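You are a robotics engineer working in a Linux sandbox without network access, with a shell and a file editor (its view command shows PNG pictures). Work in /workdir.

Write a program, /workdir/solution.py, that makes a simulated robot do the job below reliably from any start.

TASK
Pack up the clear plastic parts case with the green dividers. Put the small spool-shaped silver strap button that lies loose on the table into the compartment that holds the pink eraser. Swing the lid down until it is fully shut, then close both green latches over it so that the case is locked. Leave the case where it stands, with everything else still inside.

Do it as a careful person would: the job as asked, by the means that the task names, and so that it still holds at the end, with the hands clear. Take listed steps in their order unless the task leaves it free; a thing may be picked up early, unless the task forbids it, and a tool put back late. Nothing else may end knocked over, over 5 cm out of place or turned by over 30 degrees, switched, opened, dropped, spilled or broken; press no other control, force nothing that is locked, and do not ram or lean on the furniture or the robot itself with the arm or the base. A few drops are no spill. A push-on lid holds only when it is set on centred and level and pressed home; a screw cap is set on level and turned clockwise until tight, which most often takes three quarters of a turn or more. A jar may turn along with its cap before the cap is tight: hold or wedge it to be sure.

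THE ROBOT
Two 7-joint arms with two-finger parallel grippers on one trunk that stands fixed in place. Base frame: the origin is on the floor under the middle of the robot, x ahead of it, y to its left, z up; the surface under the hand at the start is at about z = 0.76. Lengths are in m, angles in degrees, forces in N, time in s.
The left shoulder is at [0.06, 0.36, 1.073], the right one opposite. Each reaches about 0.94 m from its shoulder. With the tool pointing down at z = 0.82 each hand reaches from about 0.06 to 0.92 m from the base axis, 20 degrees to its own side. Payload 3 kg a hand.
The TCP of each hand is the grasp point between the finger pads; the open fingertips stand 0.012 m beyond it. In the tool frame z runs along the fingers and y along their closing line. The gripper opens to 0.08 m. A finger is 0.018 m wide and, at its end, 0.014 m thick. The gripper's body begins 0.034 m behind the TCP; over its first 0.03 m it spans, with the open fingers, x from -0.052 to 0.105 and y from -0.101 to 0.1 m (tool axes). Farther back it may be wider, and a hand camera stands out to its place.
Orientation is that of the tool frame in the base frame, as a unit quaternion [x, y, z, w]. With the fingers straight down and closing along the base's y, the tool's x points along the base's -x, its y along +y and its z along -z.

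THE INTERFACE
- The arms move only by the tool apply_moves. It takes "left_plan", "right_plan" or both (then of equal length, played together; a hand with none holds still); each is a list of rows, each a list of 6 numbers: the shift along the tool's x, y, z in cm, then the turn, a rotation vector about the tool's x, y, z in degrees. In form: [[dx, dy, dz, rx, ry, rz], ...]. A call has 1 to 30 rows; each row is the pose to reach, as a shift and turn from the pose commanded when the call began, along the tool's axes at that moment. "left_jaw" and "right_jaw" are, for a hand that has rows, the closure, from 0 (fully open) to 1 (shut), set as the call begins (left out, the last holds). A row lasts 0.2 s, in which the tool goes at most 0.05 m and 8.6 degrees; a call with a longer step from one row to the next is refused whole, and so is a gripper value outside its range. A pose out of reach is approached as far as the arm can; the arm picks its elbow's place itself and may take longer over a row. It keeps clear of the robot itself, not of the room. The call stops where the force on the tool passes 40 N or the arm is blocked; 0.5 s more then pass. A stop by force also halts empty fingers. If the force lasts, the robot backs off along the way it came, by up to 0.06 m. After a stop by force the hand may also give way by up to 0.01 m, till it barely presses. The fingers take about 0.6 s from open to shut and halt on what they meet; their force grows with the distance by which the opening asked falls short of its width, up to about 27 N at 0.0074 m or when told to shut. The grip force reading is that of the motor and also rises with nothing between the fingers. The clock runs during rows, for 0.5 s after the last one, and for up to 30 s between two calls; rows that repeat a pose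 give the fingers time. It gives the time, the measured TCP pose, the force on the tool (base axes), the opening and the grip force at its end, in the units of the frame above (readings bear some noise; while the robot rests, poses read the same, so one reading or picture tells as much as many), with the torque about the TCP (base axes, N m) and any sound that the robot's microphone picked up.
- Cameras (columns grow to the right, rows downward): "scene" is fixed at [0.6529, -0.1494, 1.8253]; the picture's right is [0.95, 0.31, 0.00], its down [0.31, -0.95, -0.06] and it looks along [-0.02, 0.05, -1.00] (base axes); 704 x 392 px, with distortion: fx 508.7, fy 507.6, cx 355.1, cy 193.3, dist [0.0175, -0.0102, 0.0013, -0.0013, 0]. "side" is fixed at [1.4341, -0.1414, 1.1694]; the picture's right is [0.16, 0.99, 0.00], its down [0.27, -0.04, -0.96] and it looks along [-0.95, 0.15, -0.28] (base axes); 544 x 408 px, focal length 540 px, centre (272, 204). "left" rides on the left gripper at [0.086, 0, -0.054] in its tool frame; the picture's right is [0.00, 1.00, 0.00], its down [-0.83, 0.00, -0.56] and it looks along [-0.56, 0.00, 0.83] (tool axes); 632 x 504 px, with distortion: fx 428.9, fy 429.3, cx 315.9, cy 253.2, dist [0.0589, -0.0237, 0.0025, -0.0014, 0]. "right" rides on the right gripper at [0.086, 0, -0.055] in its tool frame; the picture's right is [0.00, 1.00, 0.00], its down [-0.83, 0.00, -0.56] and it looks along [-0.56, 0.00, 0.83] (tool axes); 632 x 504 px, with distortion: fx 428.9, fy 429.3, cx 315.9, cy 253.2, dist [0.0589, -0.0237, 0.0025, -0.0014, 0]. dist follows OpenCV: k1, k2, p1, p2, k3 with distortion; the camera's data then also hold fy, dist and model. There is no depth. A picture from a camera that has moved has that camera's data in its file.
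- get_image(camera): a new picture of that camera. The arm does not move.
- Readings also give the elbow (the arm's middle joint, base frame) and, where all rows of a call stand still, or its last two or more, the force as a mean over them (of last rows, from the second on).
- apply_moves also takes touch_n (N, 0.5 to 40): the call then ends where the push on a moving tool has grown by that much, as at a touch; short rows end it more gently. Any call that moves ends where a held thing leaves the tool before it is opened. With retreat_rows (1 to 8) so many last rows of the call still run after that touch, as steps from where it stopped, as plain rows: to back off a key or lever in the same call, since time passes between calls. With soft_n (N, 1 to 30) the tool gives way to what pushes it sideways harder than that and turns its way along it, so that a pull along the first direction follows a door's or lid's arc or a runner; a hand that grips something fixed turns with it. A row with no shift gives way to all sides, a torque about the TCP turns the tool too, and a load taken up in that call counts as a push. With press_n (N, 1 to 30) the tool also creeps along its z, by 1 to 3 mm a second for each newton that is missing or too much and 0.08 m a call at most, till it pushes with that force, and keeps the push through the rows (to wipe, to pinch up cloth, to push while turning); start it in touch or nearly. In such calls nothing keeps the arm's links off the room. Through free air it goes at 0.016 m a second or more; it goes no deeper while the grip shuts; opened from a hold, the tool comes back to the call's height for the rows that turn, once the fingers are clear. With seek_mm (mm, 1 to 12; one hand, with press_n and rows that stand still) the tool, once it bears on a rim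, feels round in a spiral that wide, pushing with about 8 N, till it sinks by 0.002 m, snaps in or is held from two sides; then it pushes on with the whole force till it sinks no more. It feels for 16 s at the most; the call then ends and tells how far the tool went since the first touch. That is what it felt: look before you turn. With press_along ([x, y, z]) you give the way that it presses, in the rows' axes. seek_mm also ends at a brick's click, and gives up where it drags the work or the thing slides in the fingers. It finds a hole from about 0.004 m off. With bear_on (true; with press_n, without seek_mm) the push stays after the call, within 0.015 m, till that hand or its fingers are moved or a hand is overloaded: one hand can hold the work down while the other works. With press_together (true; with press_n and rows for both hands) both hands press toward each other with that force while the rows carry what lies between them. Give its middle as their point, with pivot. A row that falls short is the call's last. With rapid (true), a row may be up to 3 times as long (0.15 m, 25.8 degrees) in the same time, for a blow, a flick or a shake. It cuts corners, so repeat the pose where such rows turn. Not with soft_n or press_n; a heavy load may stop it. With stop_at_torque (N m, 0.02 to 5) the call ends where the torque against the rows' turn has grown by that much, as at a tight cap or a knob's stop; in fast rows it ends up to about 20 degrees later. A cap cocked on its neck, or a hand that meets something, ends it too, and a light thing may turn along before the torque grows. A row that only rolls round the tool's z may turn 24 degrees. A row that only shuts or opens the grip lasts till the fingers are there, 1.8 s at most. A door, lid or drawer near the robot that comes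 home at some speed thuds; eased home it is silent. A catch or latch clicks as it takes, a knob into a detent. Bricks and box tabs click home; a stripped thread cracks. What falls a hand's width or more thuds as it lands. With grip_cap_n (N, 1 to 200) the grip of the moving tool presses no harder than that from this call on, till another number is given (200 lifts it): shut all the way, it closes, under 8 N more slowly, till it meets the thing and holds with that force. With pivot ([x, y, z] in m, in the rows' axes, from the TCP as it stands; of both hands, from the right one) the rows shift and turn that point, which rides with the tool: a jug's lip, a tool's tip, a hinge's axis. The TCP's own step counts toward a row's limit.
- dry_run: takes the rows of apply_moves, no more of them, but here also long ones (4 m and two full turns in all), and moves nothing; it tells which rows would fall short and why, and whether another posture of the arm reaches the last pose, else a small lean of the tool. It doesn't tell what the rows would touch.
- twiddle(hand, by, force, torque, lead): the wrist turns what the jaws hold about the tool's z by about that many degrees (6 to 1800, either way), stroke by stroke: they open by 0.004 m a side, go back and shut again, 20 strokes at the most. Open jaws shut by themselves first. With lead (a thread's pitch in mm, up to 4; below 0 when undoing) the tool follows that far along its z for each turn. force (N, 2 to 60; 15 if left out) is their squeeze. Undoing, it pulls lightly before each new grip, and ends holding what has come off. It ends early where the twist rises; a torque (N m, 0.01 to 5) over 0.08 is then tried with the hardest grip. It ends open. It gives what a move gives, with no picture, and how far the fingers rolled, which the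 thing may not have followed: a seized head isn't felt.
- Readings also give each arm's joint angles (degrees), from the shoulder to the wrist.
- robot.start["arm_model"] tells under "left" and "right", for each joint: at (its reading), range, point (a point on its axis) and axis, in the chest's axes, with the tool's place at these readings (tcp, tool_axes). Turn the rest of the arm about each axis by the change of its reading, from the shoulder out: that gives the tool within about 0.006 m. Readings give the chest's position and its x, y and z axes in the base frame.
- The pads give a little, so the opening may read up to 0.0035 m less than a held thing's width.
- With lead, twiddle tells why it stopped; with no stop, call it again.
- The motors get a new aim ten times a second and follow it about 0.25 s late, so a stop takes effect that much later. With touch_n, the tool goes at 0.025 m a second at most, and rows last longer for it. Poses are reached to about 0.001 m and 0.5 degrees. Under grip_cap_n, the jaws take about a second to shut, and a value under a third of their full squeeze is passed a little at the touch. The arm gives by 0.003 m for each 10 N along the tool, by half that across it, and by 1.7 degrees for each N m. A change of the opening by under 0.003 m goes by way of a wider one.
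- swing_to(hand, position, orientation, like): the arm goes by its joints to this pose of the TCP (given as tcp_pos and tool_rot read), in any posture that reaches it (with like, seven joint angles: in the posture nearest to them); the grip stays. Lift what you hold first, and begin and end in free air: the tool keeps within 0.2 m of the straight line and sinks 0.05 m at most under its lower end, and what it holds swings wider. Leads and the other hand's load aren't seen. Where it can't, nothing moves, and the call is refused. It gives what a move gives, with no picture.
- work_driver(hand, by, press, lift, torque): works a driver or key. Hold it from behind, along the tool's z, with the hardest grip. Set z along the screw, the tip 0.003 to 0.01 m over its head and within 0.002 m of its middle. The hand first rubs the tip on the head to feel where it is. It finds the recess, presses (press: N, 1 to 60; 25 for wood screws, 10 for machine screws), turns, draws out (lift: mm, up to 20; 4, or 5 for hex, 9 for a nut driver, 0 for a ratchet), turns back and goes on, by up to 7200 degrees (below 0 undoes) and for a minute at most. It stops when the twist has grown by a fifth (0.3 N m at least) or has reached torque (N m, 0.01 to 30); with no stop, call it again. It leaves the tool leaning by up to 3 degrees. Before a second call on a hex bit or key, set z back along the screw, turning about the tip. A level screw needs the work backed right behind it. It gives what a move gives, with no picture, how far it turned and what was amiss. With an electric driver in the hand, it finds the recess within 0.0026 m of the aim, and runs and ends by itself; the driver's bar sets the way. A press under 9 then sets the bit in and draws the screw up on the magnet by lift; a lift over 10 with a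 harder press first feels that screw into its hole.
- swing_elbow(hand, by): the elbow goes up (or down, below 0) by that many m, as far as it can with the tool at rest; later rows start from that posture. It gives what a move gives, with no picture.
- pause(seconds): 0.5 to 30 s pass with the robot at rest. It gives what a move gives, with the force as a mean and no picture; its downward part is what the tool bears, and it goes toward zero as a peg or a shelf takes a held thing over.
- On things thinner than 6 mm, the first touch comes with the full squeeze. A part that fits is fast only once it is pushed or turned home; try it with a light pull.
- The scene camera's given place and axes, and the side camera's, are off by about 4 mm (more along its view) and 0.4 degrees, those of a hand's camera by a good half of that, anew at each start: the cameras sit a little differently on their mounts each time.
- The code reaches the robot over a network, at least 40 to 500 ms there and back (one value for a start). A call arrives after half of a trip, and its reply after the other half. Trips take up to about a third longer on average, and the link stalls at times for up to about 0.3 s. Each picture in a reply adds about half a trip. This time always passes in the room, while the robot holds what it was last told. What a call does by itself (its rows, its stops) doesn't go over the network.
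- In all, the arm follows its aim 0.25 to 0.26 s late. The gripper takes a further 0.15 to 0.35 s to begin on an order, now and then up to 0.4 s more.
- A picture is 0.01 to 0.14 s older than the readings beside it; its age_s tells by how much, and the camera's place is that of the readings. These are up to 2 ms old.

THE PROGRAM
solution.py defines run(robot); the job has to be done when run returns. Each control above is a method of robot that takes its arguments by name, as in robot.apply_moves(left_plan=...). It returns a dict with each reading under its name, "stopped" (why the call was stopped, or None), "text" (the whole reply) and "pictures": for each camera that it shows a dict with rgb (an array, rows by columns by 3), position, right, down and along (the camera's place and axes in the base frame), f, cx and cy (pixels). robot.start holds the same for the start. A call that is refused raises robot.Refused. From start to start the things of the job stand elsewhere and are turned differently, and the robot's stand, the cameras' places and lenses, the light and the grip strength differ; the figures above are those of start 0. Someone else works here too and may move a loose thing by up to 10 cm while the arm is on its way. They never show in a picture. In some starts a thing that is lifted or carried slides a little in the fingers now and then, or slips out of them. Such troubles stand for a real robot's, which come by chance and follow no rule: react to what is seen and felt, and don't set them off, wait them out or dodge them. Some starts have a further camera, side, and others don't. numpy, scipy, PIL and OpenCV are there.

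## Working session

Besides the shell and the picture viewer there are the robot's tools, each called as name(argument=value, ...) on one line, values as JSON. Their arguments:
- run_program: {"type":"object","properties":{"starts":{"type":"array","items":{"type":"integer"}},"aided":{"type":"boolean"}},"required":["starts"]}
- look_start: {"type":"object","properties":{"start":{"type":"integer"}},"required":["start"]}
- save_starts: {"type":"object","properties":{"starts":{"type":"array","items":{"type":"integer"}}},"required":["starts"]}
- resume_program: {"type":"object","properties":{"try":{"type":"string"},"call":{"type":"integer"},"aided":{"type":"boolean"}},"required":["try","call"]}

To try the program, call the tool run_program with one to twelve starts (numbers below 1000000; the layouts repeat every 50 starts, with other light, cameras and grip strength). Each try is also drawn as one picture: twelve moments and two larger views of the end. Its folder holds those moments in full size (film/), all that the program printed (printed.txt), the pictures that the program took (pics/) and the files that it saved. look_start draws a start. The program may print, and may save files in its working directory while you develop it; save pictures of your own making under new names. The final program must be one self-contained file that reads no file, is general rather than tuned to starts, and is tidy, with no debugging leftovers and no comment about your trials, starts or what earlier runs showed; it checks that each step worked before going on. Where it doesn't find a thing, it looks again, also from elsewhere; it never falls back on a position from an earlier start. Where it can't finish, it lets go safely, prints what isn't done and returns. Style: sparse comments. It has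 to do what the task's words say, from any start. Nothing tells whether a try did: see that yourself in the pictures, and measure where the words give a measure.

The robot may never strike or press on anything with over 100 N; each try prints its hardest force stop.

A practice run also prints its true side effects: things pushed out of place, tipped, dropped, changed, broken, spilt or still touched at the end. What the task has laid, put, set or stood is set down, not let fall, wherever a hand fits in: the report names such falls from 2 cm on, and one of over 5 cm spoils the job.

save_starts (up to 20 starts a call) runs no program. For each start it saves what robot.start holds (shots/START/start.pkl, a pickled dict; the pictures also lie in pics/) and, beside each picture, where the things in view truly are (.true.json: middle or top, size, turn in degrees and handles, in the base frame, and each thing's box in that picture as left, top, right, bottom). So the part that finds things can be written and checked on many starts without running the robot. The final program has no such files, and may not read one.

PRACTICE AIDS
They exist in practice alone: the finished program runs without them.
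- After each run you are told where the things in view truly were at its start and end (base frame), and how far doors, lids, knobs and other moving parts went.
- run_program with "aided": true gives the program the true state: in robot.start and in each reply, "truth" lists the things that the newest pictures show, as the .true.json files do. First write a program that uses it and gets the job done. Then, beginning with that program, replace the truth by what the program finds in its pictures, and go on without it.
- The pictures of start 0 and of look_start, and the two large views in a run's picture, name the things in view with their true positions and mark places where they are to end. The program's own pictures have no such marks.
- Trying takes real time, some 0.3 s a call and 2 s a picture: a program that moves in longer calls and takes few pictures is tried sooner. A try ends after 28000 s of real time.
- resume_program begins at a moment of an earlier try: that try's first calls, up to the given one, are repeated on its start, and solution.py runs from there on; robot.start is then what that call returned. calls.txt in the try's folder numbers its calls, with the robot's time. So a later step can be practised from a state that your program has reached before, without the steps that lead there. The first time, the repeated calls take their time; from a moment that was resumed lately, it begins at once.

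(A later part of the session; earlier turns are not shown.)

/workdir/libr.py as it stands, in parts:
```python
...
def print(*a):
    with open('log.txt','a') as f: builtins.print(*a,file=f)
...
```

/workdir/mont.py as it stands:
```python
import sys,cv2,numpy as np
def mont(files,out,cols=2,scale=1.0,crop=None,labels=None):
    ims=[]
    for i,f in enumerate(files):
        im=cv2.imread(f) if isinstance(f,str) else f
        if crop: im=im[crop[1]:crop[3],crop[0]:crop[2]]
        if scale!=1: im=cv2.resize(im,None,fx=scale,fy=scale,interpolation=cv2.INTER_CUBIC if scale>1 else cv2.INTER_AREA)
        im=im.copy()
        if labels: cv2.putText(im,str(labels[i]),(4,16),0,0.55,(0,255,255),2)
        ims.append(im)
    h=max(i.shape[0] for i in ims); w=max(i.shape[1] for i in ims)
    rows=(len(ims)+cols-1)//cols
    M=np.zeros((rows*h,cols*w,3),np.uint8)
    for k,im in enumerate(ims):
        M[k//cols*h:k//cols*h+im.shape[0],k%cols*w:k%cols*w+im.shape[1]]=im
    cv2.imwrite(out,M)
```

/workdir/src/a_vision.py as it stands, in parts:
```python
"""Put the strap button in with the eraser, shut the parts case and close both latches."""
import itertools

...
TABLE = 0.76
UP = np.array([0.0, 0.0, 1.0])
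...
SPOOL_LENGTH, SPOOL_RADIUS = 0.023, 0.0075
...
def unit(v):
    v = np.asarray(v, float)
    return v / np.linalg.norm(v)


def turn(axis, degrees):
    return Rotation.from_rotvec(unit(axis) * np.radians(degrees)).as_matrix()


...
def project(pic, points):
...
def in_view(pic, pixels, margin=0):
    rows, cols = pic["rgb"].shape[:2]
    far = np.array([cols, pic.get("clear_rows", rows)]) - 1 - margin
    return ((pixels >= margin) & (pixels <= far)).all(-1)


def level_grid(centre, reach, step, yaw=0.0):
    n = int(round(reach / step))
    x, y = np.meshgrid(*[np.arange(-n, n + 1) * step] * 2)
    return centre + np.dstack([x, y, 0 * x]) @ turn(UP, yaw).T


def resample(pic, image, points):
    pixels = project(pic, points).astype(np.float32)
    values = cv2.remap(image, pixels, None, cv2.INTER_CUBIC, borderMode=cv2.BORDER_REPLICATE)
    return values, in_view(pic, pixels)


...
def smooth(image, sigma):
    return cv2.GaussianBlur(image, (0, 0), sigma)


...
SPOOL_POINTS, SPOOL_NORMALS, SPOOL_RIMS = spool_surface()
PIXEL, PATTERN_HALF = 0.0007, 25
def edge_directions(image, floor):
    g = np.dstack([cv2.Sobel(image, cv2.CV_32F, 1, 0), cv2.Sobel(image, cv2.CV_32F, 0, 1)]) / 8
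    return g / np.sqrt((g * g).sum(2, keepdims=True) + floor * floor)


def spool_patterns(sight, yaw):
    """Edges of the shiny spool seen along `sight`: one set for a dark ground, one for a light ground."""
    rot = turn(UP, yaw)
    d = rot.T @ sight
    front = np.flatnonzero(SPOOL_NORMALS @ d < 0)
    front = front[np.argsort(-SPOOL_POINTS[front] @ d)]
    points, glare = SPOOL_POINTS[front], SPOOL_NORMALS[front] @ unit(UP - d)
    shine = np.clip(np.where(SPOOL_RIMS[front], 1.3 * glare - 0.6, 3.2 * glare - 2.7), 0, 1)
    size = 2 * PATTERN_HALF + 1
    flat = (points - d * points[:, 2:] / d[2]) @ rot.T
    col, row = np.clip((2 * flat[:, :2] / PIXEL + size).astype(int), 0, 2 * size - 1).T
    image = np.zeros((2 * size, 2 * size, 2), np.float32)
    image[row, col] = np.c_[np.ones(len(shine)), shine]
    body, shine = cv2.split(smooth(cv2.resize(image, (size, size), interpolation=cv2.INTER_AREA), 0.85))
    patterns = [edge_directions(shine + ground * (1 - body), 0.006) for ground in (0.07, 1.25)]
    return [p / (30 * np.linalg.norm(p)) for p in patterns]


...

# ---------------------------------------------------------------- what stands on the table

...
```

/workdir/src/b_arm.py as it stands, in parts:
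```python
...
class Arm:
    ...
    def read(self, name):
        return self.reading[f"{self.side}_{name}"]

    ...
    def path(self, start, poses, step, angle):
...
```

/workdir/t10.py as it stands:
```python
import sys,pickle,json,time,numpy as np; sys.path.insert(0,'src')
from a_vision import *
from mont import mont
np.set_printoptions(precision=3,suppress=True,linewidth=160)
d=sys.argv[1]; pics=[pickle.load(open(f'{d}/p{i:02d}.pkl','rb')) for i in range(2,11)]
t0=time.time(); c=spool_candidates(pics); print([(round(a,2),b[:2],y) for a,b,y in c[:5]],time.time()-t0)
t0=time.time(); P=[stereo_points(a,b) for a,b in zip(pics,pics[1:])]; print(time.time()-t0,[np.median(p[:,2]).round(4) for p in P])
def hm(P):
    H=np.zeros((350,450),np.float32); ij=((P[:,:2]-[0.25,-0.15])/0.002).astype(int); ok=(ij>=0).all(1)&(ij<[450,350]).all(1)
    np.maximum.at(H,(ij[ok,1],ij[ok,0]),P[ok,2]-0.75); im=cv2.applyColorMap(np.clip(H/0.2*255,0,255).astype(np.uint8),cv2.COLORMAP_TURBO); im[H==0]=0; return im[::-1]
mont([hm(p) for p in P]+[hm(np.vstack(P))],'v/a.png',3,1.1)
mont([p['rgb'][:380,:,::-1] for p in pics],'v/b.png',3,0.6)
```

run_program(starts=[48,22,12,6,42], aided=true)

```text
start 48: the program ran to its end; ended at 39 s after 24 calls; force stops 0; side effects: none; picture: runs/012_start48/film.png
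truly, at the start (base frame, m): strap button middle [0.889, 0.204, 0.768], turned -13.0 degrees; parts case middle [0.66, -0.216, 0.777], turned 176.0 degrees; parts case lid middle [0.655, -0.299, 0.857], turned to 100.0 degrees (shut 0.0, open 115.0); green latch middle [0.744, -0.131, 0.776], turned to 80.0 degrees (shut 0.0, open 80.0); green latch middle [0.581, -0.121, 0.776], turned to 80.0 degrees (shut 0.0, open 80.0); tuner power key middle [0.429, -0.349, 0.843], slid to -0.0 (shut 0.0, open 0.002); clip-on tuner middle [0.432, -0.365, 0.825], turned 176.0 degrees; b string tuning key middle [0.508, -0.319, 0.82], turned to -0.0 degrees (shut 0.0, open 360.0); g string tuning key middle [0.471, -0.316, 0.811], turned to -0.0 degrees (shut 0.0, open 360.0); high e string tuning key middle [0.545, -0.321, 0.828], turned to -0.0 degrees (shut 0.0, open 360.0); spray cap middle [0.526, -0.051, 0.876], turned 180.0 degrees; spare neck tuning key middle [0.519, 0.341, 0.843], turned to 0.0 degrees (shut 0.0, open 360.0); a string tuning key middle [0.501, -0.429, 0.82], turned to 0.0 degrees (shut 0.0, open 360.0); spray button middle [0.526, -0.051, 0.877], slid to -0.0 (shut 0.0, open 0.004); d string tuning key middle [0.464, -0.427, 0.811], turned to 0.0 degrees (shut 0.0, open 360.0); low e string tuning key middle [0.538, -0.432, 0.828], turned to 0.0 degrees (shut 0.0, open 360.0)
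truly, at the end (base frame, m): strap button middle [0.889, 0.204, 0.768], turned -13.0 degrees; parts case middle [0.66, -0.216, 0.777], turned 176.0 degrees; parts case lid middle [0.655, -0.299, 0.857], turned to 100.0 degrees (shut 0.0, open 115.0); green latch middle [0.744, -0.131, 0.776], turned to 80.0 degrees (shut 0.0, open 80.0); green latch middle [0.581, -0.121, 0.776], turned to 80.0 degrees (shut 0.0, open 80.0); tuner power key middle [0.429, -0.349, 0.843], slid to -0.0 (shut 0.0, open 0.002); bent guitar side middle [0.84, 0.389, 0.82], turned -176.0 degrees; clip-on tuner middle [0.432, -0.365, 0.825], turned 176.0 degrees; a string tuning key middle [0.501, -0.429, 0.82], turned to 0.0 degrees (shut 0.0, open 360.0); d string tuning key middle [0.464, -0.427, 0.811], turned to 0.0 degrees (shut 0.0, open 360.0); pebble middle [0.756, 0.095, 0.766], turned -172.0 degrees; low e string tuning key middle [0.538, -0.432, 0.828], turned to 0.0 degrees (shut 0.0, open 360.0); glue cap middle [1.077, 0.108, 0.865], turned -175.0 degrees; pebble middle [0.955, 0.096, 0.765], turned 178.0 degrees; b string tuning key middle [0.508, -0.319, 0.82], turned to -0.0 degrees (shut 0.0, open 360.0); g string tuning key middle [0.471, -0.316, 0.811], turned to -0.0 degrees (shut 0.0, open 360.0)
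truly, parts that move: parts case lid turns from 0 (shut) to 115 (open) degrees: 100 at the start, 100 to 100 on the way, 100 at the end; green latch turns from 0 (shut) to 80 (open) degrees: 80 at the start, 80 to 80 on the way, 80 at the end; green latch turns from 0 (shut) to 80 (open) degrees: 80 at the start, 80 to 80 on the way, 80 at the end; tuner power key slides from 0 (shut) to 2 (open) mm: -0 at the start, -0 to -0 on the way, -0 at the end; b string tuning key turns from 0 (shut) to 360 (open) degrees: -0 at the start, -0 to -0 on the way, -0 at the end; g string tuning key turns from 0 (shut) to 360 (open) degrees: -0 at the start, -0 to -0 on the way, -0 at the end; high e string tuning key turns from 0 (shut) to 360 (open) degrees: -0 at the start, -0 to -0 on the way, -0 at the end; spare neck tuning key turns from 0 (shut) to 360 (open) degrees: 0 at the start, 0 to 0 on the way, 0 at the end

start 22: the program ran to its end; ended at 34 s after 24 calls; force stops 0; side effects: none; picture: runs/012_start22/film.png
truly, at the start (base frame, m): strap button middle [0.677, 0.219, 0.768], turned 2.0 degrees; parts case middle [0.66, -0.216, 0.777], turned 176.0 degrees; parts case lid middle [0.655, -0.299, 0.857], turned to 100.0 degrees (shut 0.0, open 115.0); green latch middle [0.744, -0.131, 0.776], turned to 80.0 degrees (shut 0.0, open 80.0); green latch middle [0.581, -0.121, 0.776], turned to 80.0 degrees (shut 0.0, open 80.0); low e string tuning key middle [0.538, -0.432, 0.828], turned to 0.0 degrees (shut 0.0, open 360.0); a string tuning key middle [0.501, -0.429, 0.82], turned to 0.0 degrees (shut 0.0, open 360.0); high e string tuning key middle [0.545, -0.321, 0.828], turned to -0.0 degrees (shut 0.0, open 360.0); b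 string tuning key middle [0.508, -0.319, 0.82], turned to -0.0 degrees (shut 0.0, open 360.0); clip-on tuner middle [0.432, -0.365, 0.825], turned 176.0 degrees; neck rest middle [0.636, -0.383, 0.808], turned 176.0 degrees; g string tuning key middle [0.471, -0.316, 0.811], turned to -0.0 degrees (shut 0.0, open 360.0); spray cap middle [0.526, -0.051, 0.876], turned 180.0 degrees; spray button middle [0.526, -0.051, 0.877], slid to -0.0 (shut 0.0, open 0.004); bone nut middle [0.59, -0.242, 0.767], turned -172.0 degrees; bone saddle middle [0.681, -0.245, 0.765], turned 178.0 degrees
truly, at the end (base frame, m): strap button middle [0.677, 0.219, 0.768], turned 2.0 degrees; parts case middle [0.66, -0.216, 0.777], turned 176.0 degrees; parts case lid middle [0.655, -0.299, 0.857], turned to 100.0 degrees (shut 0.0, open 115.0); green latch middle [0.744, -0.131, 0.776], turned to 80.0 degrees (shut 0.0, open 80.0); green latch middle [0.581, -0.121, 0.776], turned to 80.0 degrees (shut 0.0, open 80.0); tuner power key middle [0.429, -0.349, 0.843], slid to -0.0 (shut 0.0, open 0.002); bent guitar side middle [0.84, 0.389, 0.82], turned -176.0 degrees; clip-on tuner middle [0.432, -0.365, 0.825], turned 176.0 degrees; a string tuning key middle [0.501, -0.429, 0.82], turned to 0.0 degrees (shut 0.0, open 360.0); d string tuning key middle [0.464, -0.427, 0.811], turned to 0.0 degrees (shut 0.0, open 360.0); pebble middle [0.756, 0.095, 0.766], turned -172.0 degrees; low e string tuning key middle [0.538, -0.432, 0.828], turned to 0.0 degrees (shut 0.0, open 360.0); glue cap middle [1.077, 0.108, 0.865], turned -175.0 degrees; b string tuning key middle [0.508, -0.319, 0.82], turned to -0.0 degrees (shut 0.0, open 360.0); g string tuning key middle [0.471, -0.316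, 0.811], turned to -0.0 degrees (shut 0.0, open 360.0); pebble middle [0.955, 0.096, 0.765], turned 178.0 degrees
truly, parts that move: parts case lid turns from 0 (shut) to 115 (open) degrees: 100 at the start, 100 to 100 on the way, 100 at the end; green latch turns from 0 (shut) to 80 (open) degrees: 80 at the start, 80 to 80 on the way, 80 at the end; green latch turns from 0 (shut) to 80 (open) degrees: 80 at the start, 80 to 80 on the way, 80 at the end; low e string tuning key turns from 0 (shut) to 360 (open) degrees: 0 at the start, 0 to 0 on the way, 0 at the end; a string tuning key turns from 0 (shut) to 360 (open) degrees: 0 at the start, 0 to 0 on the way, 0 at the end; high e string tuning key turns from 0 (shut) to 360 (open) degrees: -0 at the start, -0 to -0 on the way, -0 at the end; b string tuning key turns from 0 (shut) to 360 (open) degrees: -0 at the start, -0 to -0 on the way, -0 at the end; g string tuning key turns from 0 (shut) to 360 (open) degrees: -0 at the start, -0 to -0 on the way, -0 at the end

start 12: the program ran to its end; ended at 31 s after 24 calls; force stops 0; side effects: none; picture: runs/012_start12/film.png
truly, at the start (base frame, m): strap button middle [0.568, 0.278, 0.767], turned -9.0 degrees; parts case middle [0.71, -0.216, 0.777], turned 176.0 degrees; parts case lid middle [0.705, -0.299, 0.857], turned to 100.0 degrees (shut 0.0, open 115.0); green latch middle [0.794, -0.131, 0.776], turned to 80.0 degrees (shut 0.0, open 80.0); green latch middle [0.631, -0.121, 0.776], turned to 80.0 degrees (shut 0.0, open 80.0); tuner power key middle [0.479, -0.349, 0.843], slid to -0.0 (shut 0.0, open 0.002); clip-on tuner middle [0.482, -0.365, 0.825], turned 176.0 degrees; low e string tuning key middle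 [0.588, -0.431, 0.828], turned to 0.0 degrees (shut 0.0, open 360.0); a string tuning key middle [0.551, -0.429, 0.82], turned to 0.0 degrees (shut 0.0, open 360.0); d string tuning key middle [0.514, -0.426, 0.811], turned to 0.0 degrees (shut 0.0, open 360.0); high e string tuning key middle [0.595, -0.321, 0.828], turned to -0.0 degrees (shut 0.0, open 360.0); b string tuning key middle [0.559, -0.318, 0.82], turned to -0.0 degrees (shut 0.0, open 360.0); g string tuning key middle [0.522, -0.316, 0.811], turned to -0.0 degrees (shut 0.0, open 360.0); spray cap middle [0.576, -0.05, 0.876], turned -180.0 degrees; spray button middle [0.576, -0.05, 0.877], slid to -0.0 (shut 0.0, open 0.004); neck rest middle [0.686, -0.382, 0.808], turned 176.0 degrees
truly, at the end (base frame, m): strap button middle [0.568, 0.278, 0.767], turned -9.0 degrees; parts case middle [0.71, -0.216, 0.777], turned 176.0 degrees; parts case lid middle [0.705, -0.299, 0.857], turned to 100.0 degrees (shut 0.0, open 115.0); green latch middle [0.794, -0.131, 0.776], turned to 80.0 degrees (shut 0.0, open 80.0); green latch middle [0.631, -0.121, 0.776], turned to 80.0 degrees (shut 0.0, open 80.0); tuner power key middle [0.479, -0.349, 0.843], slid to -0.0 (shut 0.0, open 0.002); clip-on tuner middle [0.482, -0.365, 0.825], turned 176.0 degrees; bent guitar side middle [0.89, 0.389, 0.82], turned -176.0 degrees; pebble middle [0.806, 0.095, 0.766], turned -172.0 degrees; bridge pin middle [0.681, 0.183, 0.765], turned -124.0 degrees; sheet of plastic film middle [0.682, 0.202, 0.76], its own corners [[0.685, 0.262, 0.76], [0.622, 0.205, 0.761], [0.679, 0.142, 0.76], [0.742, 0.198, 0.761]], 100% lying open; d string tuning key middle [0.514, -0.426, 0.811], turned to 0.0 degrees (shut 0.0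, open 360.0); bridge pin middle [0.674, 0.2, 0.765], turned -130.0 degrees; back bracing plan middle [0.804, 0.051, 0.76], its own corners [[1.074, 0.244, 0.76], [0.528, 0.235, 0.76], [0.534, -0.142, 0.761], [1.08, -0.133, 0.76]], 100% lying open; a string tuning key middle [0.551, -0.429, 0.82], turned to 0.0 degrees (shut 0.0, open 360.0); bridge pin middle [0.66, 0.209, 0.765], turned -144.0 degrees
truly, parts that move: parts case lid turns from 0 (shut) to 115 (open) degrees: 100 at the start, 100 to 100 on the way, 100 at the end; green latch turns from 0 (shut) to 80 (open) degrees: 80 at the start, 80 to 80 on the way, 80 at the end; green latch turns from 0 (shut) to 80 (open) degrees: 80 at the start, 80 to 80 on the way, 80 at the end; tuner power key slides from 0 (shut) to 2 (open) mm: -0 at the start, -0 to -0 on the way, -0 at the end; low e string tuning key turns from 0 (shut) to 360 (open) degrees: 0 at the start, 0 to 0 on the way, 0 at the end; a string tuning key turns from 0 (shut) to 360 (open) degrees: 0 at the start, 0 to 0 on the way, 0 at the end; d string tuning key turns from 0 (shut) to 360 (open) degrees: 0 at the start, 0 to 0 on the way, 0 at the end; high e string tuning key turns from 0 (shut) to 360 (open) degrees: -0 at the start, -0 to -0 on the way, -0 at the end

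start 6: the program ran to its end; ended at 38 s after 24 calls; force stops 0; side effects: none; picture: runs/012_start6/film.png
truly, at the start (base frame, m): strap button middle [0.496, 0.225, 0.767], turned -154.0 degrees; parts case middle [0.66, -0.216, 0.777], turned 176.0 degrees; parts case lid middle [0.655, -0.299, 0.857], turned to 100.0 degrees (shut 0.0, open 115.0); green latch middle [0.744, -0.131, 0.776], turned to 80.0 degrees (shut 0.0, open 80.0); green latch middle [0.581, -0.121, 0.776], turned to 80.0 degrees (shut 0.0, open 80.0); spray cap middle [0.526, -0.05, 0.876], turned -180.0 degrees; spray button middle [0.526, -0.05, 0.877], slid to -0.0 (shut 0.0, open 0.004); high e string tuning key middle [0.545, -0.321, 0.828], turned to -0.0 degrees (shut 0.0, open 360.0); low e string tuning key middle [0.538, -0.431, 0.828], turned to 0.0 degrees (shut 0.0, open 360.0); tuner power key middle [0.429, -0.349, 0.843], slid to -0.0 (shut 0.0, open 0.002); b string tuning key middle [0.509, -0.318, 0.82], turned to -0.0 degrees (shut 0.0, open 360.0); polish spray bottle middle [0.526, -0.05, 0.812], turned -180.0 degrees; a string tuning key middle [0.501, -0.429, 0.82], turned to 0.0 degrees (shut 0.0, open 360.0); clip-on tuner middle [0.432, -0.365, 0.825], turned 176.0 degrees; g string tuning key middle [0.472, -0.316, 0.811], turned to -0.0 degrees (shut 0.0, open 360.0); neck rest middle [0.636, -0.382, 0.808], turned 176.0 degrees
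truly, at the end (base frame, m): strap button middle [0.496, 0.225, 0.767], turned -154.0 degrees; parts case middle [0.66, -0.216, 0.777], turned 176.0 degrees; parts case lid middle [0.655, -0.299, 0.857], turned to 100.0 degrees (shut 0.0, open 115.0); green latch middle [0.744, -0.131, 0.776], turned to 80.0 degrees (shut 0.0, open 80.0); green latch middle [0.581, -0.121, 0.776], turned to 80.0 degrees (shut 0.0, open 80.0); tuner power key middle [0.429, -0.349, 0.843], slid to -0.0 (shut 0.0, open 0.002); bent guitar side middle [0.84, 0.389, 0.82], turned -176.0 degrees; clip-on tuner middle [0.432, -0.365, 0.825], turned 176.0 degrees; a string tuning key middle [0.501, -0.429, 0.82], turned to 0.0 degrees (shut 0.0, open 360.0); d string tuning key middle [0.464, -0.426, 0.811], turned to 0.0 degrees (shut 0.0, open 360.0); pebble middle [0.756, 0.095, 0.766], turned -172.0 degrees; low e string tuning key middle [0.538, -0.431, 0.828], turned to 0.0 degrees (shut 0.0, open 360.0); glue cap middle [1.077, 0.108, 0.865], turned -175.0 degrees; b string tuning key middle [0.509, -0.318, 0.82], turned to -0.0 degrees (shut 0.0, open 360.0); g string tuning key middle [0.472, -0.316, 0.811], turned to -0.0 degrees (shut 0.0, open 360.0); pebble middle [0.955, 0.097, 0.765], turned 178.0 degrees
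truly, parts that move: parts case lid turns from 0 (shut) to 115 (open) degrees: 100 at the start, 100 to 100 on the way, 100 at the end; green latch turns from 0 (shut) to 80 (open) degrees: 80 at the start, 80 to 80 on the way, 80 at the end; green latch turns from 0 (shut) to 80 (open) degrees: 80 at the start, 80 to 80 on the way, 80 at the end; spray button slides from 0 (shut) to 4 (open) mm: -0 at the start, -0 to -0 on the way, -0 at the end; high e string tuning key turns from 0 (shut) to 360 (open) degrees: -0 at the start, -0 to -0 on the way, -0 at the end; low e string tuning key turns from 0 (shut) to 360 (open) degrees: 0 at the start, 0 to 0 on the way, 0 at the end; tuner power key slides from 0 (shut) to 2 (open) mm: -0 at the start, -0 to -0 on the way, -0 at the end; b string tuning key turns from 0 (shut) to 360 (open) degrees: -0 at the start, -0 to -0 on the way, -0 at the end

start 42: the program ran to its end; ended at 31 s after 24 calls; force stops 0; side effects: none; picture: runs/012_start42/film.png
truly, at the start (base frame, m): strap button middle [0.826, 0.172, 0.767], turned 8.0 degrees; parts case middle [0.61, -0.266, 0.777], turned 176.0 degrees; parts case lid middle [0.605, -0.349, 0.857], turned to 100.0 degrees (shut 0.0, open 115.0); green latch middle [0.694, -0.181, 0.776], turned to 80.0 degrees (shut 0.0, open 80.0); green latch middle [0.531, -0.171, 0.776], turned to 80.0 degrees (shut 0.0, open 80.0); tuner power key middle [0.379, -0.399, 0.843], slid to -0.0 (shut 0.0, open 0.002); high e string tuning key middle [0.495, -0.371, 0.828], turned to -0.0 degrees (shut 0.0, open 360.0); b string tuning key middle [0.458, -0.369, 0.82], turned to -0.0 degrees (shut 0.0, open 360.0); clip-on tuner middle [0.382,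 -0.415, 0.825], turned 176.0 degrees; g string tuning key middle [0.421, -0.366, 0.811], turned to -0.0 degrees (shut 0.0, open 360.0); spray cap middle [0.476, -0.101, 0.876], turned 180.0 degrees; spray button middle [0.476, -0.101, 0.877], slid to -0.0 (shut 0.0, open 0.004); low e string tuning key middle [0.488, -0.482, 0.828], turned to 0.0 degrees (shut 0.0, open 360.0); a string tuning key middle [0.451, -0.479, 0.82], turned to 0.0 degrees (shut 0.0, open 360.0); spare neck tuning key middle [0.433, 0.391, 0.843], turned to -0.0 degrees (shut 0.0, open 360.0); d string tuning key middle [0.414, -0.477, 0.811], turned to 0.0 degrees (shut 0.0, open 360.0)
truly, at the end (base frame, m): strap button middle [0.826, 0.172, 0.767], turned 8.0 degrees; parts case middle [0.61, -0.266, 0.777], turned 176.0 degrees; parts case lid middle [0.605, -0.349, 0.857], turned to 100.0 degrees (shut 0.0, open 115.0); green latch middle [0.694, -0.181, 0.776], turned to 80.0 degrees (shut 0.0, open 80.0); green latch middle [0.531, -0.171, 0.776], turned to 80.0 degrees (shut 0.0, open 80.0); bent guitar side middle [0.79, 0.339, 0.82], turned -176.0 degrees; tuner power key middle [0.379, -0.399, 0.843], slid to -0.0 (shut 0.0, open 0.002); clip-on tuner middle [0.382, -0.415, 0.825], turned 176.0 degrees; high e string tuning key middle [0.495, -0.371, 0.828], turned to -0.0 degrees (shut 0.0, open 360.0); low e string tuning key middle [0.488, -0.482, 0.828], turned to 0.0 degrees (shut 0.0, open 360.0); b string tuning key middle [0.458, -0.369, 0.82], turned to -0.0 degrees (shut 0.0, open 360.0); a string tuning key middle [0.451, -0.479, 0.82], turned to 0.0 degrees (shut 0.0, open 360.0); glue cap middle [1.027, 0.058, 0.865], turned -175.0 degrees; g string tuning key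 middle [0.421, -0.366, 0.811], turned to -0.0 degrees (shut 0.0, open 360.0); d string tuning key middle [0.414, -0.477, 0.811], turned to 0.0 degrees (shut 0.0, open 360.0); truss rod middle [0.813, 0.454, 0.899], turned -127.0 degrees
truly, parts that move: parts case lid turns from 0 (shut) to 115 (open) degrees: 100 at the start, 100 to 100 on the way, 100 at the end; green latch turns from 0 (shut) to 80 (open) degrees: 80 at the start, 80 to 80 on the way, 80 at the end; green latch turns from 0 (shut) to 80 (open) degrees: 80 at the start, 80 to 80 on the way, 80 at the end; tuner power key slides from 0 (shut) to 2 (open) mm: -0 at the start, -0 to -0 on the way, -0 at the end; high e string tuning key turns from 0 (shut) to 360 (open) degrees: -0 at the start, -0 to -0 on the way, -0 at the end; b string tuning key turns from 0 (shut) to 360 (open) degrees: -0 at the start, -0 to -0 on the way, -0 at the end; g string tuning key turns from 0 (shut) to 360 (open) degrees: -0 at the start, -0 to -0 on the way, -0 at the end; spray button slides from 0 (shut) to 4 (open) mm: -0 at the start, -0 to -0 on the way, -0 at the end
```

```bash
cd /workdir && for d in runs/012_*; do grep -E "fit_case|truth|reach|^#4 " $d/log.txt | cut -c1-130; done; python t10.py runs/012_start48
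```

```text
  fit_case 0.2s (array([ 0.7158, -0.2255]), np.float64(-3.45), array([80., 80.]), 0.87, array([0., 0., 0.]))
truth [(0.568, 0.278, 0.767, -9.0), (0.71, -0.216, 176.0), 100.0, 80.0, 80.0] [-209.  119.] [-119.  209.]
#4 r t=10.9 n=27 p=[0.7705, -0.1936, 1.0199] z=[-0.01  0.01] q7=-153.3 F=[0.5, -0.2, -0.7] op=0.0801 g=0.1 [(0.568, 0.278, 0.767, 
  fit_case 0.3s (array([ 0.7101, -0.2166]), np.float64(-3.53), array([80., 80.]), 0.95, array([0., 0., 0.]))
  fit_case 0.2s (array([ 0.7108, -0.2141]), np.float64(-3.46), array([80., 80.]), 0.95, array([0., 0., 0.]))
  fit_case 0.5s (array([ 0.7104, -0.2154]), np.float64(-3.51), array([80., 80.]), 0.95, array([1.3, 0.1, 0.5]))
  fit_case 0.2s (array([ 0.6646, -0.2135]), np.float64(-3.54), array([80., 80.]), 0.87, array([0., 0., 0.]))
truth [(0.677, 0.219, 0.768, 2.0), (0.66, -0.216, 176.0), 100.0, 80.0, 80.0] [-209.  119.] [-119.  209.]
#4 r t=11.2 n=26 p=[0.72, -0.182, 1.0208] z=[0. 0.] q7=-152.0 F=[-0.2, 0.1, 0.4] op=0.0797 g=0.1 [(0.677, 0.219, 0.768, 2.0), (0.6
  fit_case 0.2s (array([ 0.6603, -0.2148]), np.float64(-3.52), array([80., 80.]), 0.95, array([0., 0., 0.]))
  fit_case 0.2s (array([ 0.6611, -0.2175]), np.float64(-3.58), array([80., 80.]), 0.94, array([0., 0., 0.]))
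  fit_case 0.5s (array([ 0.6606, -0.2162]), np.float64(-3.56), array([80., 80.]), 0.94, array([-1.3,  0.3,  1. ]))
  fit_case 0.2s (array([ 0.6061, -0.2685]), np.float64(-3.56), array([80., 80.]), 0.84, array([0., 0., 0.]))
truth [(0.826, 0.172, 0.767, 8.0), (0.61, -0.266, 176.0), 100.0, 80.0, 80.0] [-209.  119.] [-119.  209.]
#4 r t=10.2 n=26 p=[0.6612, -0.2384, 1.0185] z=[-0.  0.] q7=-161.8 F=[-0.4, -0.2, 0.6] op=0.0801 g=0.1 [(0.826, 0.172, 0.767, 8.0)
  fit_case 0.2s (array([ 0.613, -0.268]), np.float64(-3.44), array([80., 80.]), 0.95, array([0., 0., 0.]))
  fit_case 0.2s (array([ 0.6069, -0.2623]), np.float64(-3.53), array([80., 80.]), 0.94, array([0., 0., 0.]))
  fit_case 0.6s (array([ 0.6097, -0.2656]), np.float64(-3.55), array([80., 80.]), 0.94, array([ 2.7, -3.5,  1.9]))
  fit_case 0.2s (array([ 0.6601, -0.2042]), np.float64(-3.29), array([80., 80.]), 0.89, array([0., 0., 0.]))
truth [(0.889, 0.204, 0.768, -13.0), (0.66, -0.216, 176.0), 100.0, 80.0, 80.0] [-209.  119.] [-119.  209.]
#4 r t=11.6 n=26 p=[0.7145, -0.1716, 1.0183] z=[ 0. -0.] q7=-150.7 F=[-0.2, 0.0, -0.7] op=0.0801 g=0.0 [(0.889, 0.204, 0.768, -13.
  fit_case 0.2s (array([ 0.6606, -0.2175]), np.float64(-3.63), array([80., 80.]), 0.95, array([0., 0., 0.]))
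  fit_case 0.2s (array([ 0.6614, -0.2135]), np.float64(-3.67), array([80., 80.]), 0.94, array([0., 0., 0.]))
  fit_case 0.6s (array([ 0.661 , -0.2155]), np.float64(-3.64), array([80., 80.]), 0.94, array([2. , 0.2, 0. ]))
  fit_case 0.2s (array([ 0.6638, -0.2163]), np.float64(-3.27), array([80., 80.]), 0.87, array([0., 0., 0.]))
truth [(0.496, 0.225, 0.767, -154.0), (0.66, -0.216, 176.0), 100.0, 80.0, 80.0] [-209.  119.] [-119.  209.]
#4 r t=11.6 n=26 p=[0.7207, -0.1834, 1.0203] z=[ 0. -0.] q7=-153.6 F=[0.7, 0.2, 0.9] op=0.0799 g=0.2 [(0.496, 0.225, 0.767, -154.0
  fit_case 0.3s (array([ 0.6628, -0.2161]), np.float64(-3.32), array([80., 80.]), 0.95, array([0., 0., 0.]))
  fit_case 0.3s (array([ 0.6591, -0.2162]), np.float64(-3.31), array([80., 80.]), 0.94, array([0., 0., 0.]))
  fit_case 0.6s (array([ 0.661 , -0.2161]), np.float64(-3.31), array([80., 80.]), 0.95, array([-0.2, -1.2, -2.3]))
[(0.67, array([0.889, 0.206]), 350.0), (0.56, array([0.95 , 0.099]), 0.0), (0.47, array([ 0.527, -0.027]), 190.0), (0.44, array([ 0.798, -0.032]), 150.0), (0.4, array([0.9  , 0.205]), 180.0)] 30.500497341156006
3.119080066680908 [np.float64(0.7572), np.float64(0.7602), np.float64(0.76), np.float64(0.7602), np.float64(0.7595), np.float64(0.76), np.float64(0.76), np.float64(0.76)]
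```

View /workdir/v/a.png

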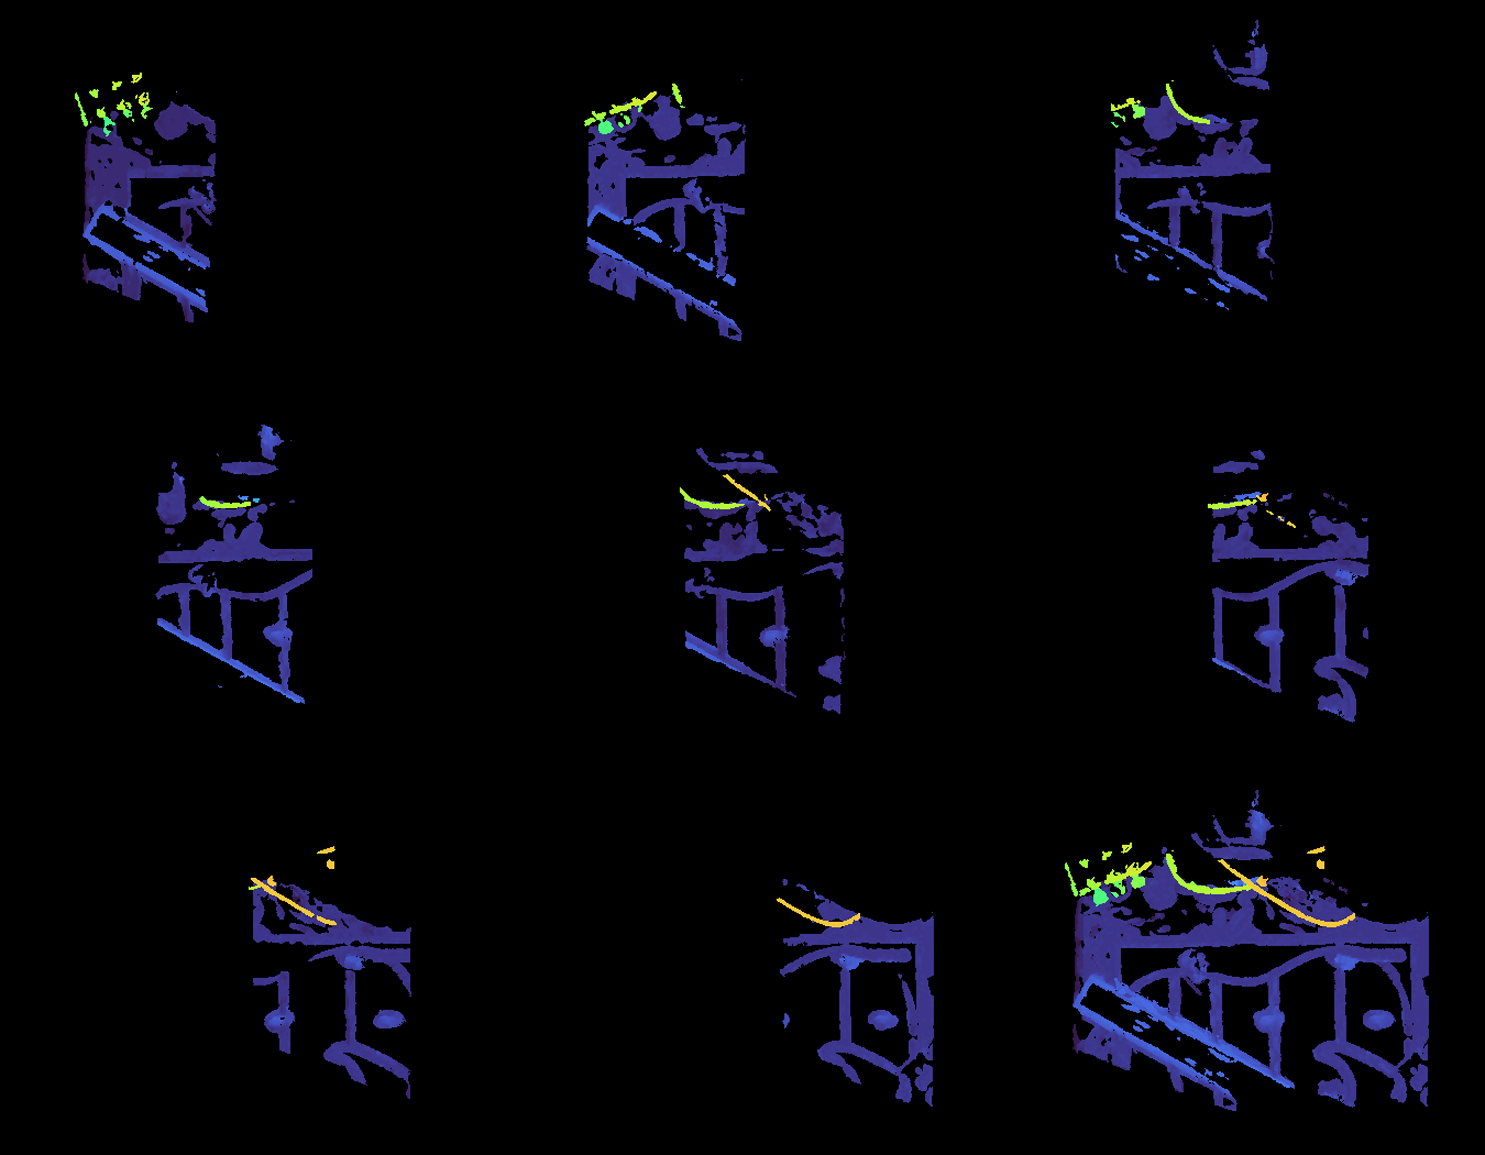

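```bash
cd /workdir && python - <<'E'
s=open('src/a_vision.py').read()
i=s.index('def spool_patterns'); j=s.index('# ---------------------------------------------------------------- what stands')
s=s[:i]+'''@functools.lru_cache(maxsize=3000)
def spool_patterns(slope_x, slope_y, yaw):
    """Edges of the shiny spool along a line of sight: on dark ground, on light ground, and its ribs alone."""
    rot = turn(UP, yaw)
    d = rot.T @ unit((slope_x, slope_y, -1))
    front = np.flatnonzero(SPOOL_NORMALS @ d < 0)
    front = front[np.argsort(-SPOOL_POINTS[front] @ d)]
    points, glare = SPOOL_POINTS[front], SPOOL_NORMALS[front] @ unit(UP - d)
    shine = np.clip(np.where(SPOOL_RIMS[front], 1.3 * glare - 0.6, 3.2 * glare - 2.7), 0, 1)
    size = 2 * PATTERN_HALF + 1
    flat = (points - d * points[:, 2:] / d[2]) @ rot.T
    col, row = np.clip((2 * flat[:, :2] / PIXEL + size).astype(int), 0, 2 * size - 1).T
    image = np.zeros((2 * size, 2 * size, 2), np.float32)
    image[row, col] = np.c_[np.ones(len(shine)), shine]
    body, shine = cv2.split(smooth(cv2.resize(image, (size, size), interpolation=cv2.INTER_AREA), 0.85))
    dark, light = (edge_directions(shine + ground * (1 - body), 0.006) for ground in (0.07, 1.25))
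    axis = np.float32(rot[:2, 0])
    ribs = ((edge_directions(shine, 0.03) @ axis) * (body > 0.9))[..., None] * axis
    return [p / (30 * np.linalg.norm(p)) for p in (dark, light, 2 * ribs)]


def spool_scores(pic, centre, reach, yaws):
    """How well the button fits, by yaw and by place on the grid round `centre`; NaN where unseen."""
    rgb, seen = resample(pic, pic["rgb"], level_grid(centre, reach + PATTERN_HALF * PIXEL, PIXEL))
    edges = edge_directions(smooth(np.sqrt(rgb.mean(2, dtype=np.float32)), 0.57), 0.15)
    sight = centre - pic["position"]
    slope = np.round(sight[:2] / -sight[2] / 0.125) * 0.125
    dark, light, ribs = np.swapaxes([[cv2.matchTemplate(edges, p, cv2.TM_CCORR) for p in spool_patterns(*slope, yaw)]
                                     for yaw in yaws], 0, 1)
    inner = np.s_[PATTERN_HALF:-PATTERN_HALF, PATTERN_HALF:-PATTERN_HALF]
    whole = cv2.erode(seen.astype(np.uint8), np.ones((35, 35)))[inner] > 0
    if DBG is not None: DBG.append((np.maximum(dark, light), ribs))
    return np.where(whole, np.sqrt(np.maximum(dark, light).clip(0) * RIBK * ribs.clip(0)), np.nan)
DBG=None; RIBK=1.5

def nearest_views(pics, place, count):
    seeing = [pic for pic in pics if in_view(pic, project(pic, place))]
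    return sorted(seeing, key=lambda pic: np.linalg.norm(pic["position"] - place))[:count]


def best_spool(pics, centre, reach, yaws):
    """The best fit near `centre` as (score, place, yaw). Only a thing at the right height fits all views."""
    views = np.array([spool_scores(pic, centre, reach, yaws) for pic in pics])
    count = (~np.isnan(views)).sum(0)
    views = np.nan_to_num(views)
    if len(pics) > 1:
        views = np.array([[smooth(cv2.dilate(s, np.ones((3, 3))), 0.6) for s in view] for view in views])
    score = views.sum(0) / np.maximum(count, min(2, len(pics)))
    k, row, col = np.unravel_index(score.argmax(), score.shape)
    return float(score[k, row, col]), level_grid(centre, reach, PIXEL)[row, col], float(yaws[k])


def spool_candidates(pics):
    def ranked(places, reach, yaws):
        views = [(nearest_views(pics, place, 3), place) for place in places]
        hits = [best_spool(near, place, reach, yaws) for near, place in views if len(near) > 1]
        return sorted(hits, key=lambda hit: -hit[0])

    tiles = level_grid(np.array([0.66, 0.0, TABLE + SPOOL_RADIUS]), 0.6, 0.06).reshape(-1, 3)
    tiles = tiles[(np.abs(tiles[:, 0] - 0.66) < 0.33) & (tiles[:, 1] < 0.45)]
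    rough = ranked(tiles, 0.031, range(0, 180, 15))
    return ranked([hit[1] for hit in rough[:8]], 0.006, range(0, 360, 10))


'''+s[j:]
s=s.replace("import itertools","import functools\nimport itertools")
open('src/a_vision.py','w').write(s)
E
cat > t11.py <<'E'
import sys,pickle,json,time,glob,numpy as np; sys.path.insert(0,'src')
import a_vision as V
from a_vision import *
np.set_printoptions(precision=3,suppress=True,linewidth=200)
def parts(p,c):
    V.DBG=[]; sc,pl,y=best_spool([p],c,0.006,range(0,360,10)); a,b=V.DBG[0]; V.DBG=None
    k=np.sqrt(a.clip(0)*b.clip(0)).argmax(); return f'{sc:.2f}({a.flat[k]:.2f},{b.flat[k]:.2f})'
for d in sorted(glob.glob('runs/012_*')):
    pics=[pickle.load(open(f'{d}/p{i:02d}.pkl','rb')) for i in range(2,11)]
    t0=time.time(); c=spool_candidates(pics); print(d,[(round(a,2),b[:2],y) for a,b,y in c[:4]],round(time.time()-t0))
for s in [1,5,6,12,13,18,22,30,31,33,42,48]:
    out=[]
    for n in ('c0','c1'):
        p=pickle.load(open(f'runs/009_start{s}/{n}.pkl','rb')); p['clear_rows']=368
        for t in p['truth']:
            if t['name'] in ('strap button','pebble') and in_view(p,project(p,t['centre']),30): out.append(t['name'][0]+parts(p,np.r_[t['centre'][:2],0.7675]))
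    print(s,*out)
E
python t11.py
```

```text
runs/012_start12 [(0.57, array([0.569, 0.278]), 350.0), (0.57, array([0.569, 0.278]), 350.0), (0.33, array([0.398, 0.16 ]), 180.0), (0.29, array([0.431, 0.035]), 170.0)] 20
runs/012_start22 [(0.42, array([0.677, 0.22 ]), 0.0), (0.3, array([0.949, 0.101]), 100.0), (0.3, array([ 0.857, -0.053]), 90.0), (0.27, array([0.398, 0.257]), 10.0)] 18
runs/012_start42 [(0.57, array([0.825, 0.167]), 10.0), (0.34, array([0.885, 0.442]), 200.0), (0.31, array([0.979, 0.153]), 220.0), (0.29, array([0.604, 0.193]), 120.0)] 18
runs/012_start48 [(0.56, array([0.889, 0.206]), 350.0), (0.56, array([0.889, 0.206]), 350.0), (0.33, array([0.949, 0.102]), 100.0), (0.31, array([0.384, 0.223]), 10.0)] 17
runs/012_start6 [(0.47, array([0.492, 0.226]), 200.0), (0.31, array([0.945, 0.101]), 100.0), (0.3, array([ 0.852, -0.053]), 90.0), (0.27, array([0.411, 0.171]), 150.0)] 17
1 s0.56(0.69,0.30) p0.26(0.35,0.13) s0.58(0.76,0.30) p0.27(0.34,0.14)
5 s0.60(0.59,0.40) s0.62(0.68,0.38)
6 s0.45(0.50,0.27) s0.42(0.53,0.22)
12 s0.72(0.73,0.48) s0.72(0.72,0.48)
13 s0.65(0.69,0.41) s0.61(0.70,0.35)
18 s0.54(0.72,0.27) p0.25(0.30,0.14) s0.56(0.73,0.29)
22 s0.36(0.49,0.18) s0.38(0.53,0.18)
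30 s0.73(0.76,0.47) s0.71(0.73,0.46)
31 s0.63(0.67,0.39) s0.59(0.63,0.37)
33 s0.69(0.70,0.46) s0.65(0.65,0.43)
42 s0.54(0.65,0.31) p0.19(0.23,0.13) s0.58(0.66,0.34)
48 s0.55(0.62,0.32) p0.25(0.27,0.16) s0.55(0.64,0.32) p0.25(0.24,0.17)
```

```bash
cd /workdir && python - <<'E'
s=open('src/a_vision.py').read()
s=s.replace('''    if DBG is not None: DBG.append((np.maximum(dark, light), ribs))
    return np.where(whole, np.sqrt(np.maximum(dark, light).clip(0) * RIBK * ribs.clip(0)), np.nan)
DBG=None; RIBK=1.5
''','''    busy = smooth((edges * edges).sum(2), 0.003 / PIXEL)[inner]
    if DBG is not None: DBG.append((np.maximum(dark, light), ribs,busy+0*ribs))
    return np.where(whole, np.sqrt(2 * np.maximum(dark, light).clip(0) * ribs.clip(0) * busy), np.nan)
DBG=None
''')
open('src/a_vision.py','w').write(s)
s=open('t11.py').read()
s=s.replace("a,b=V.DBG[0]","a,b,c=V.DBG[0]").replace("k=np.sqrt(a.clip(0)*b.clip(0))","k=np.sqrt(a.clip(0)*b.clip(0)*c)").replace("{b.flat[k]:.2f})","{b.flat[k]:.2f},{c.flat[k]:.2f})")
open('t11.py','w').write(s)
E
python t11.py
```

```text
runs/012_start12 [(0.63, array([0.569, 0.278]), 350.0), (0.63, array([0.569, 0.278]), 350.0), (0.33, array([0.398, 0.16 ]), 180.0), (0.3, array([0.4  , 0.154]), 190.0)] 18
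runs/012_start22 [(0.46, array([0.677, 0.22 ]), 0.0), (0.29, array([ 0.857, -0.053]), 90.0), (0.28, array([0.947, 0.102]), 100.0), (0.25, array([0.719, 0.392]), 110.0)] 17
runs/012_start42 [(0.62, array([0.825, 0.167]), 10.0), (0.31, array([0.979, 0.153]), 220.0), (0.29, array([0.604, 0.193]), 120.0), (0.29, array([0.574, 0.126]), 140.0)] 17
runs/012_start48 [(0.6, array([0.889, 0.206]), 350.0), (0.6, array([0.889, 0.206]), 350.0), (0.3, array([0.947, 0.103]), 100.0), (0.3, array([0.717, 0.391]), 290.0)] 16
runs/012_start6 [(0.52, array([0.492, 0.226]), 200.0), (0.29, array([0.942, 0.102]), 100.0), (0.29, array([ 0.852, -0.053]), 90.0), (0.24, array([0.661, 0.056]), 60.0)] 17
1 s0.60(0.70,0.29,0.89) p0.26(0.28,0.16,0.71) s0.64(0.79,0.29,0.91) p0.21(0.31,0.11,0.66)
5 s0.66(0.59,0.40,0.91) s0.69(0.68,0.38,0.92)
6 s0.50(0.50,0.27,0.93) s0.47(0.53,0.22,0.93)
12 s0.81(0.73,0.48,0.93) s0.79(0.72,0.48,0.91)
13 s0.70(0.69,0.41,0.86) s0.65(0.70,0.35,0.87)
18 s0.58(0.72,0.27,0.86) p0.21(0.25,0.15,0.60) s0.61(0.73,0.29,0.87)
22 s0.40(0.49,0.18,0.91) s0.42(0.53,0.18,0.90)
30 s0.82(0.76,0.47,0.94) s0.78(0.73,0.46,0.92)
31 s0.70(0.67,0.39,0.94) s0.65(0.63,0.37,0.90)
33 s0.76(0.73,0.44,0.92) s0.72(0.65,0.43,0.92)
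42 s0.59(0.65,0.31,0.88) p0.17(0.31,0.09,0.67) s0.64(0.66,0.34,0.90)
48 s0.59(0.62,0.32,0.86) p0.24(0.27,0.16,0.67) s0.60(0.64,0.32,0.88) p0.22(0.23,0.15,0.67)
```

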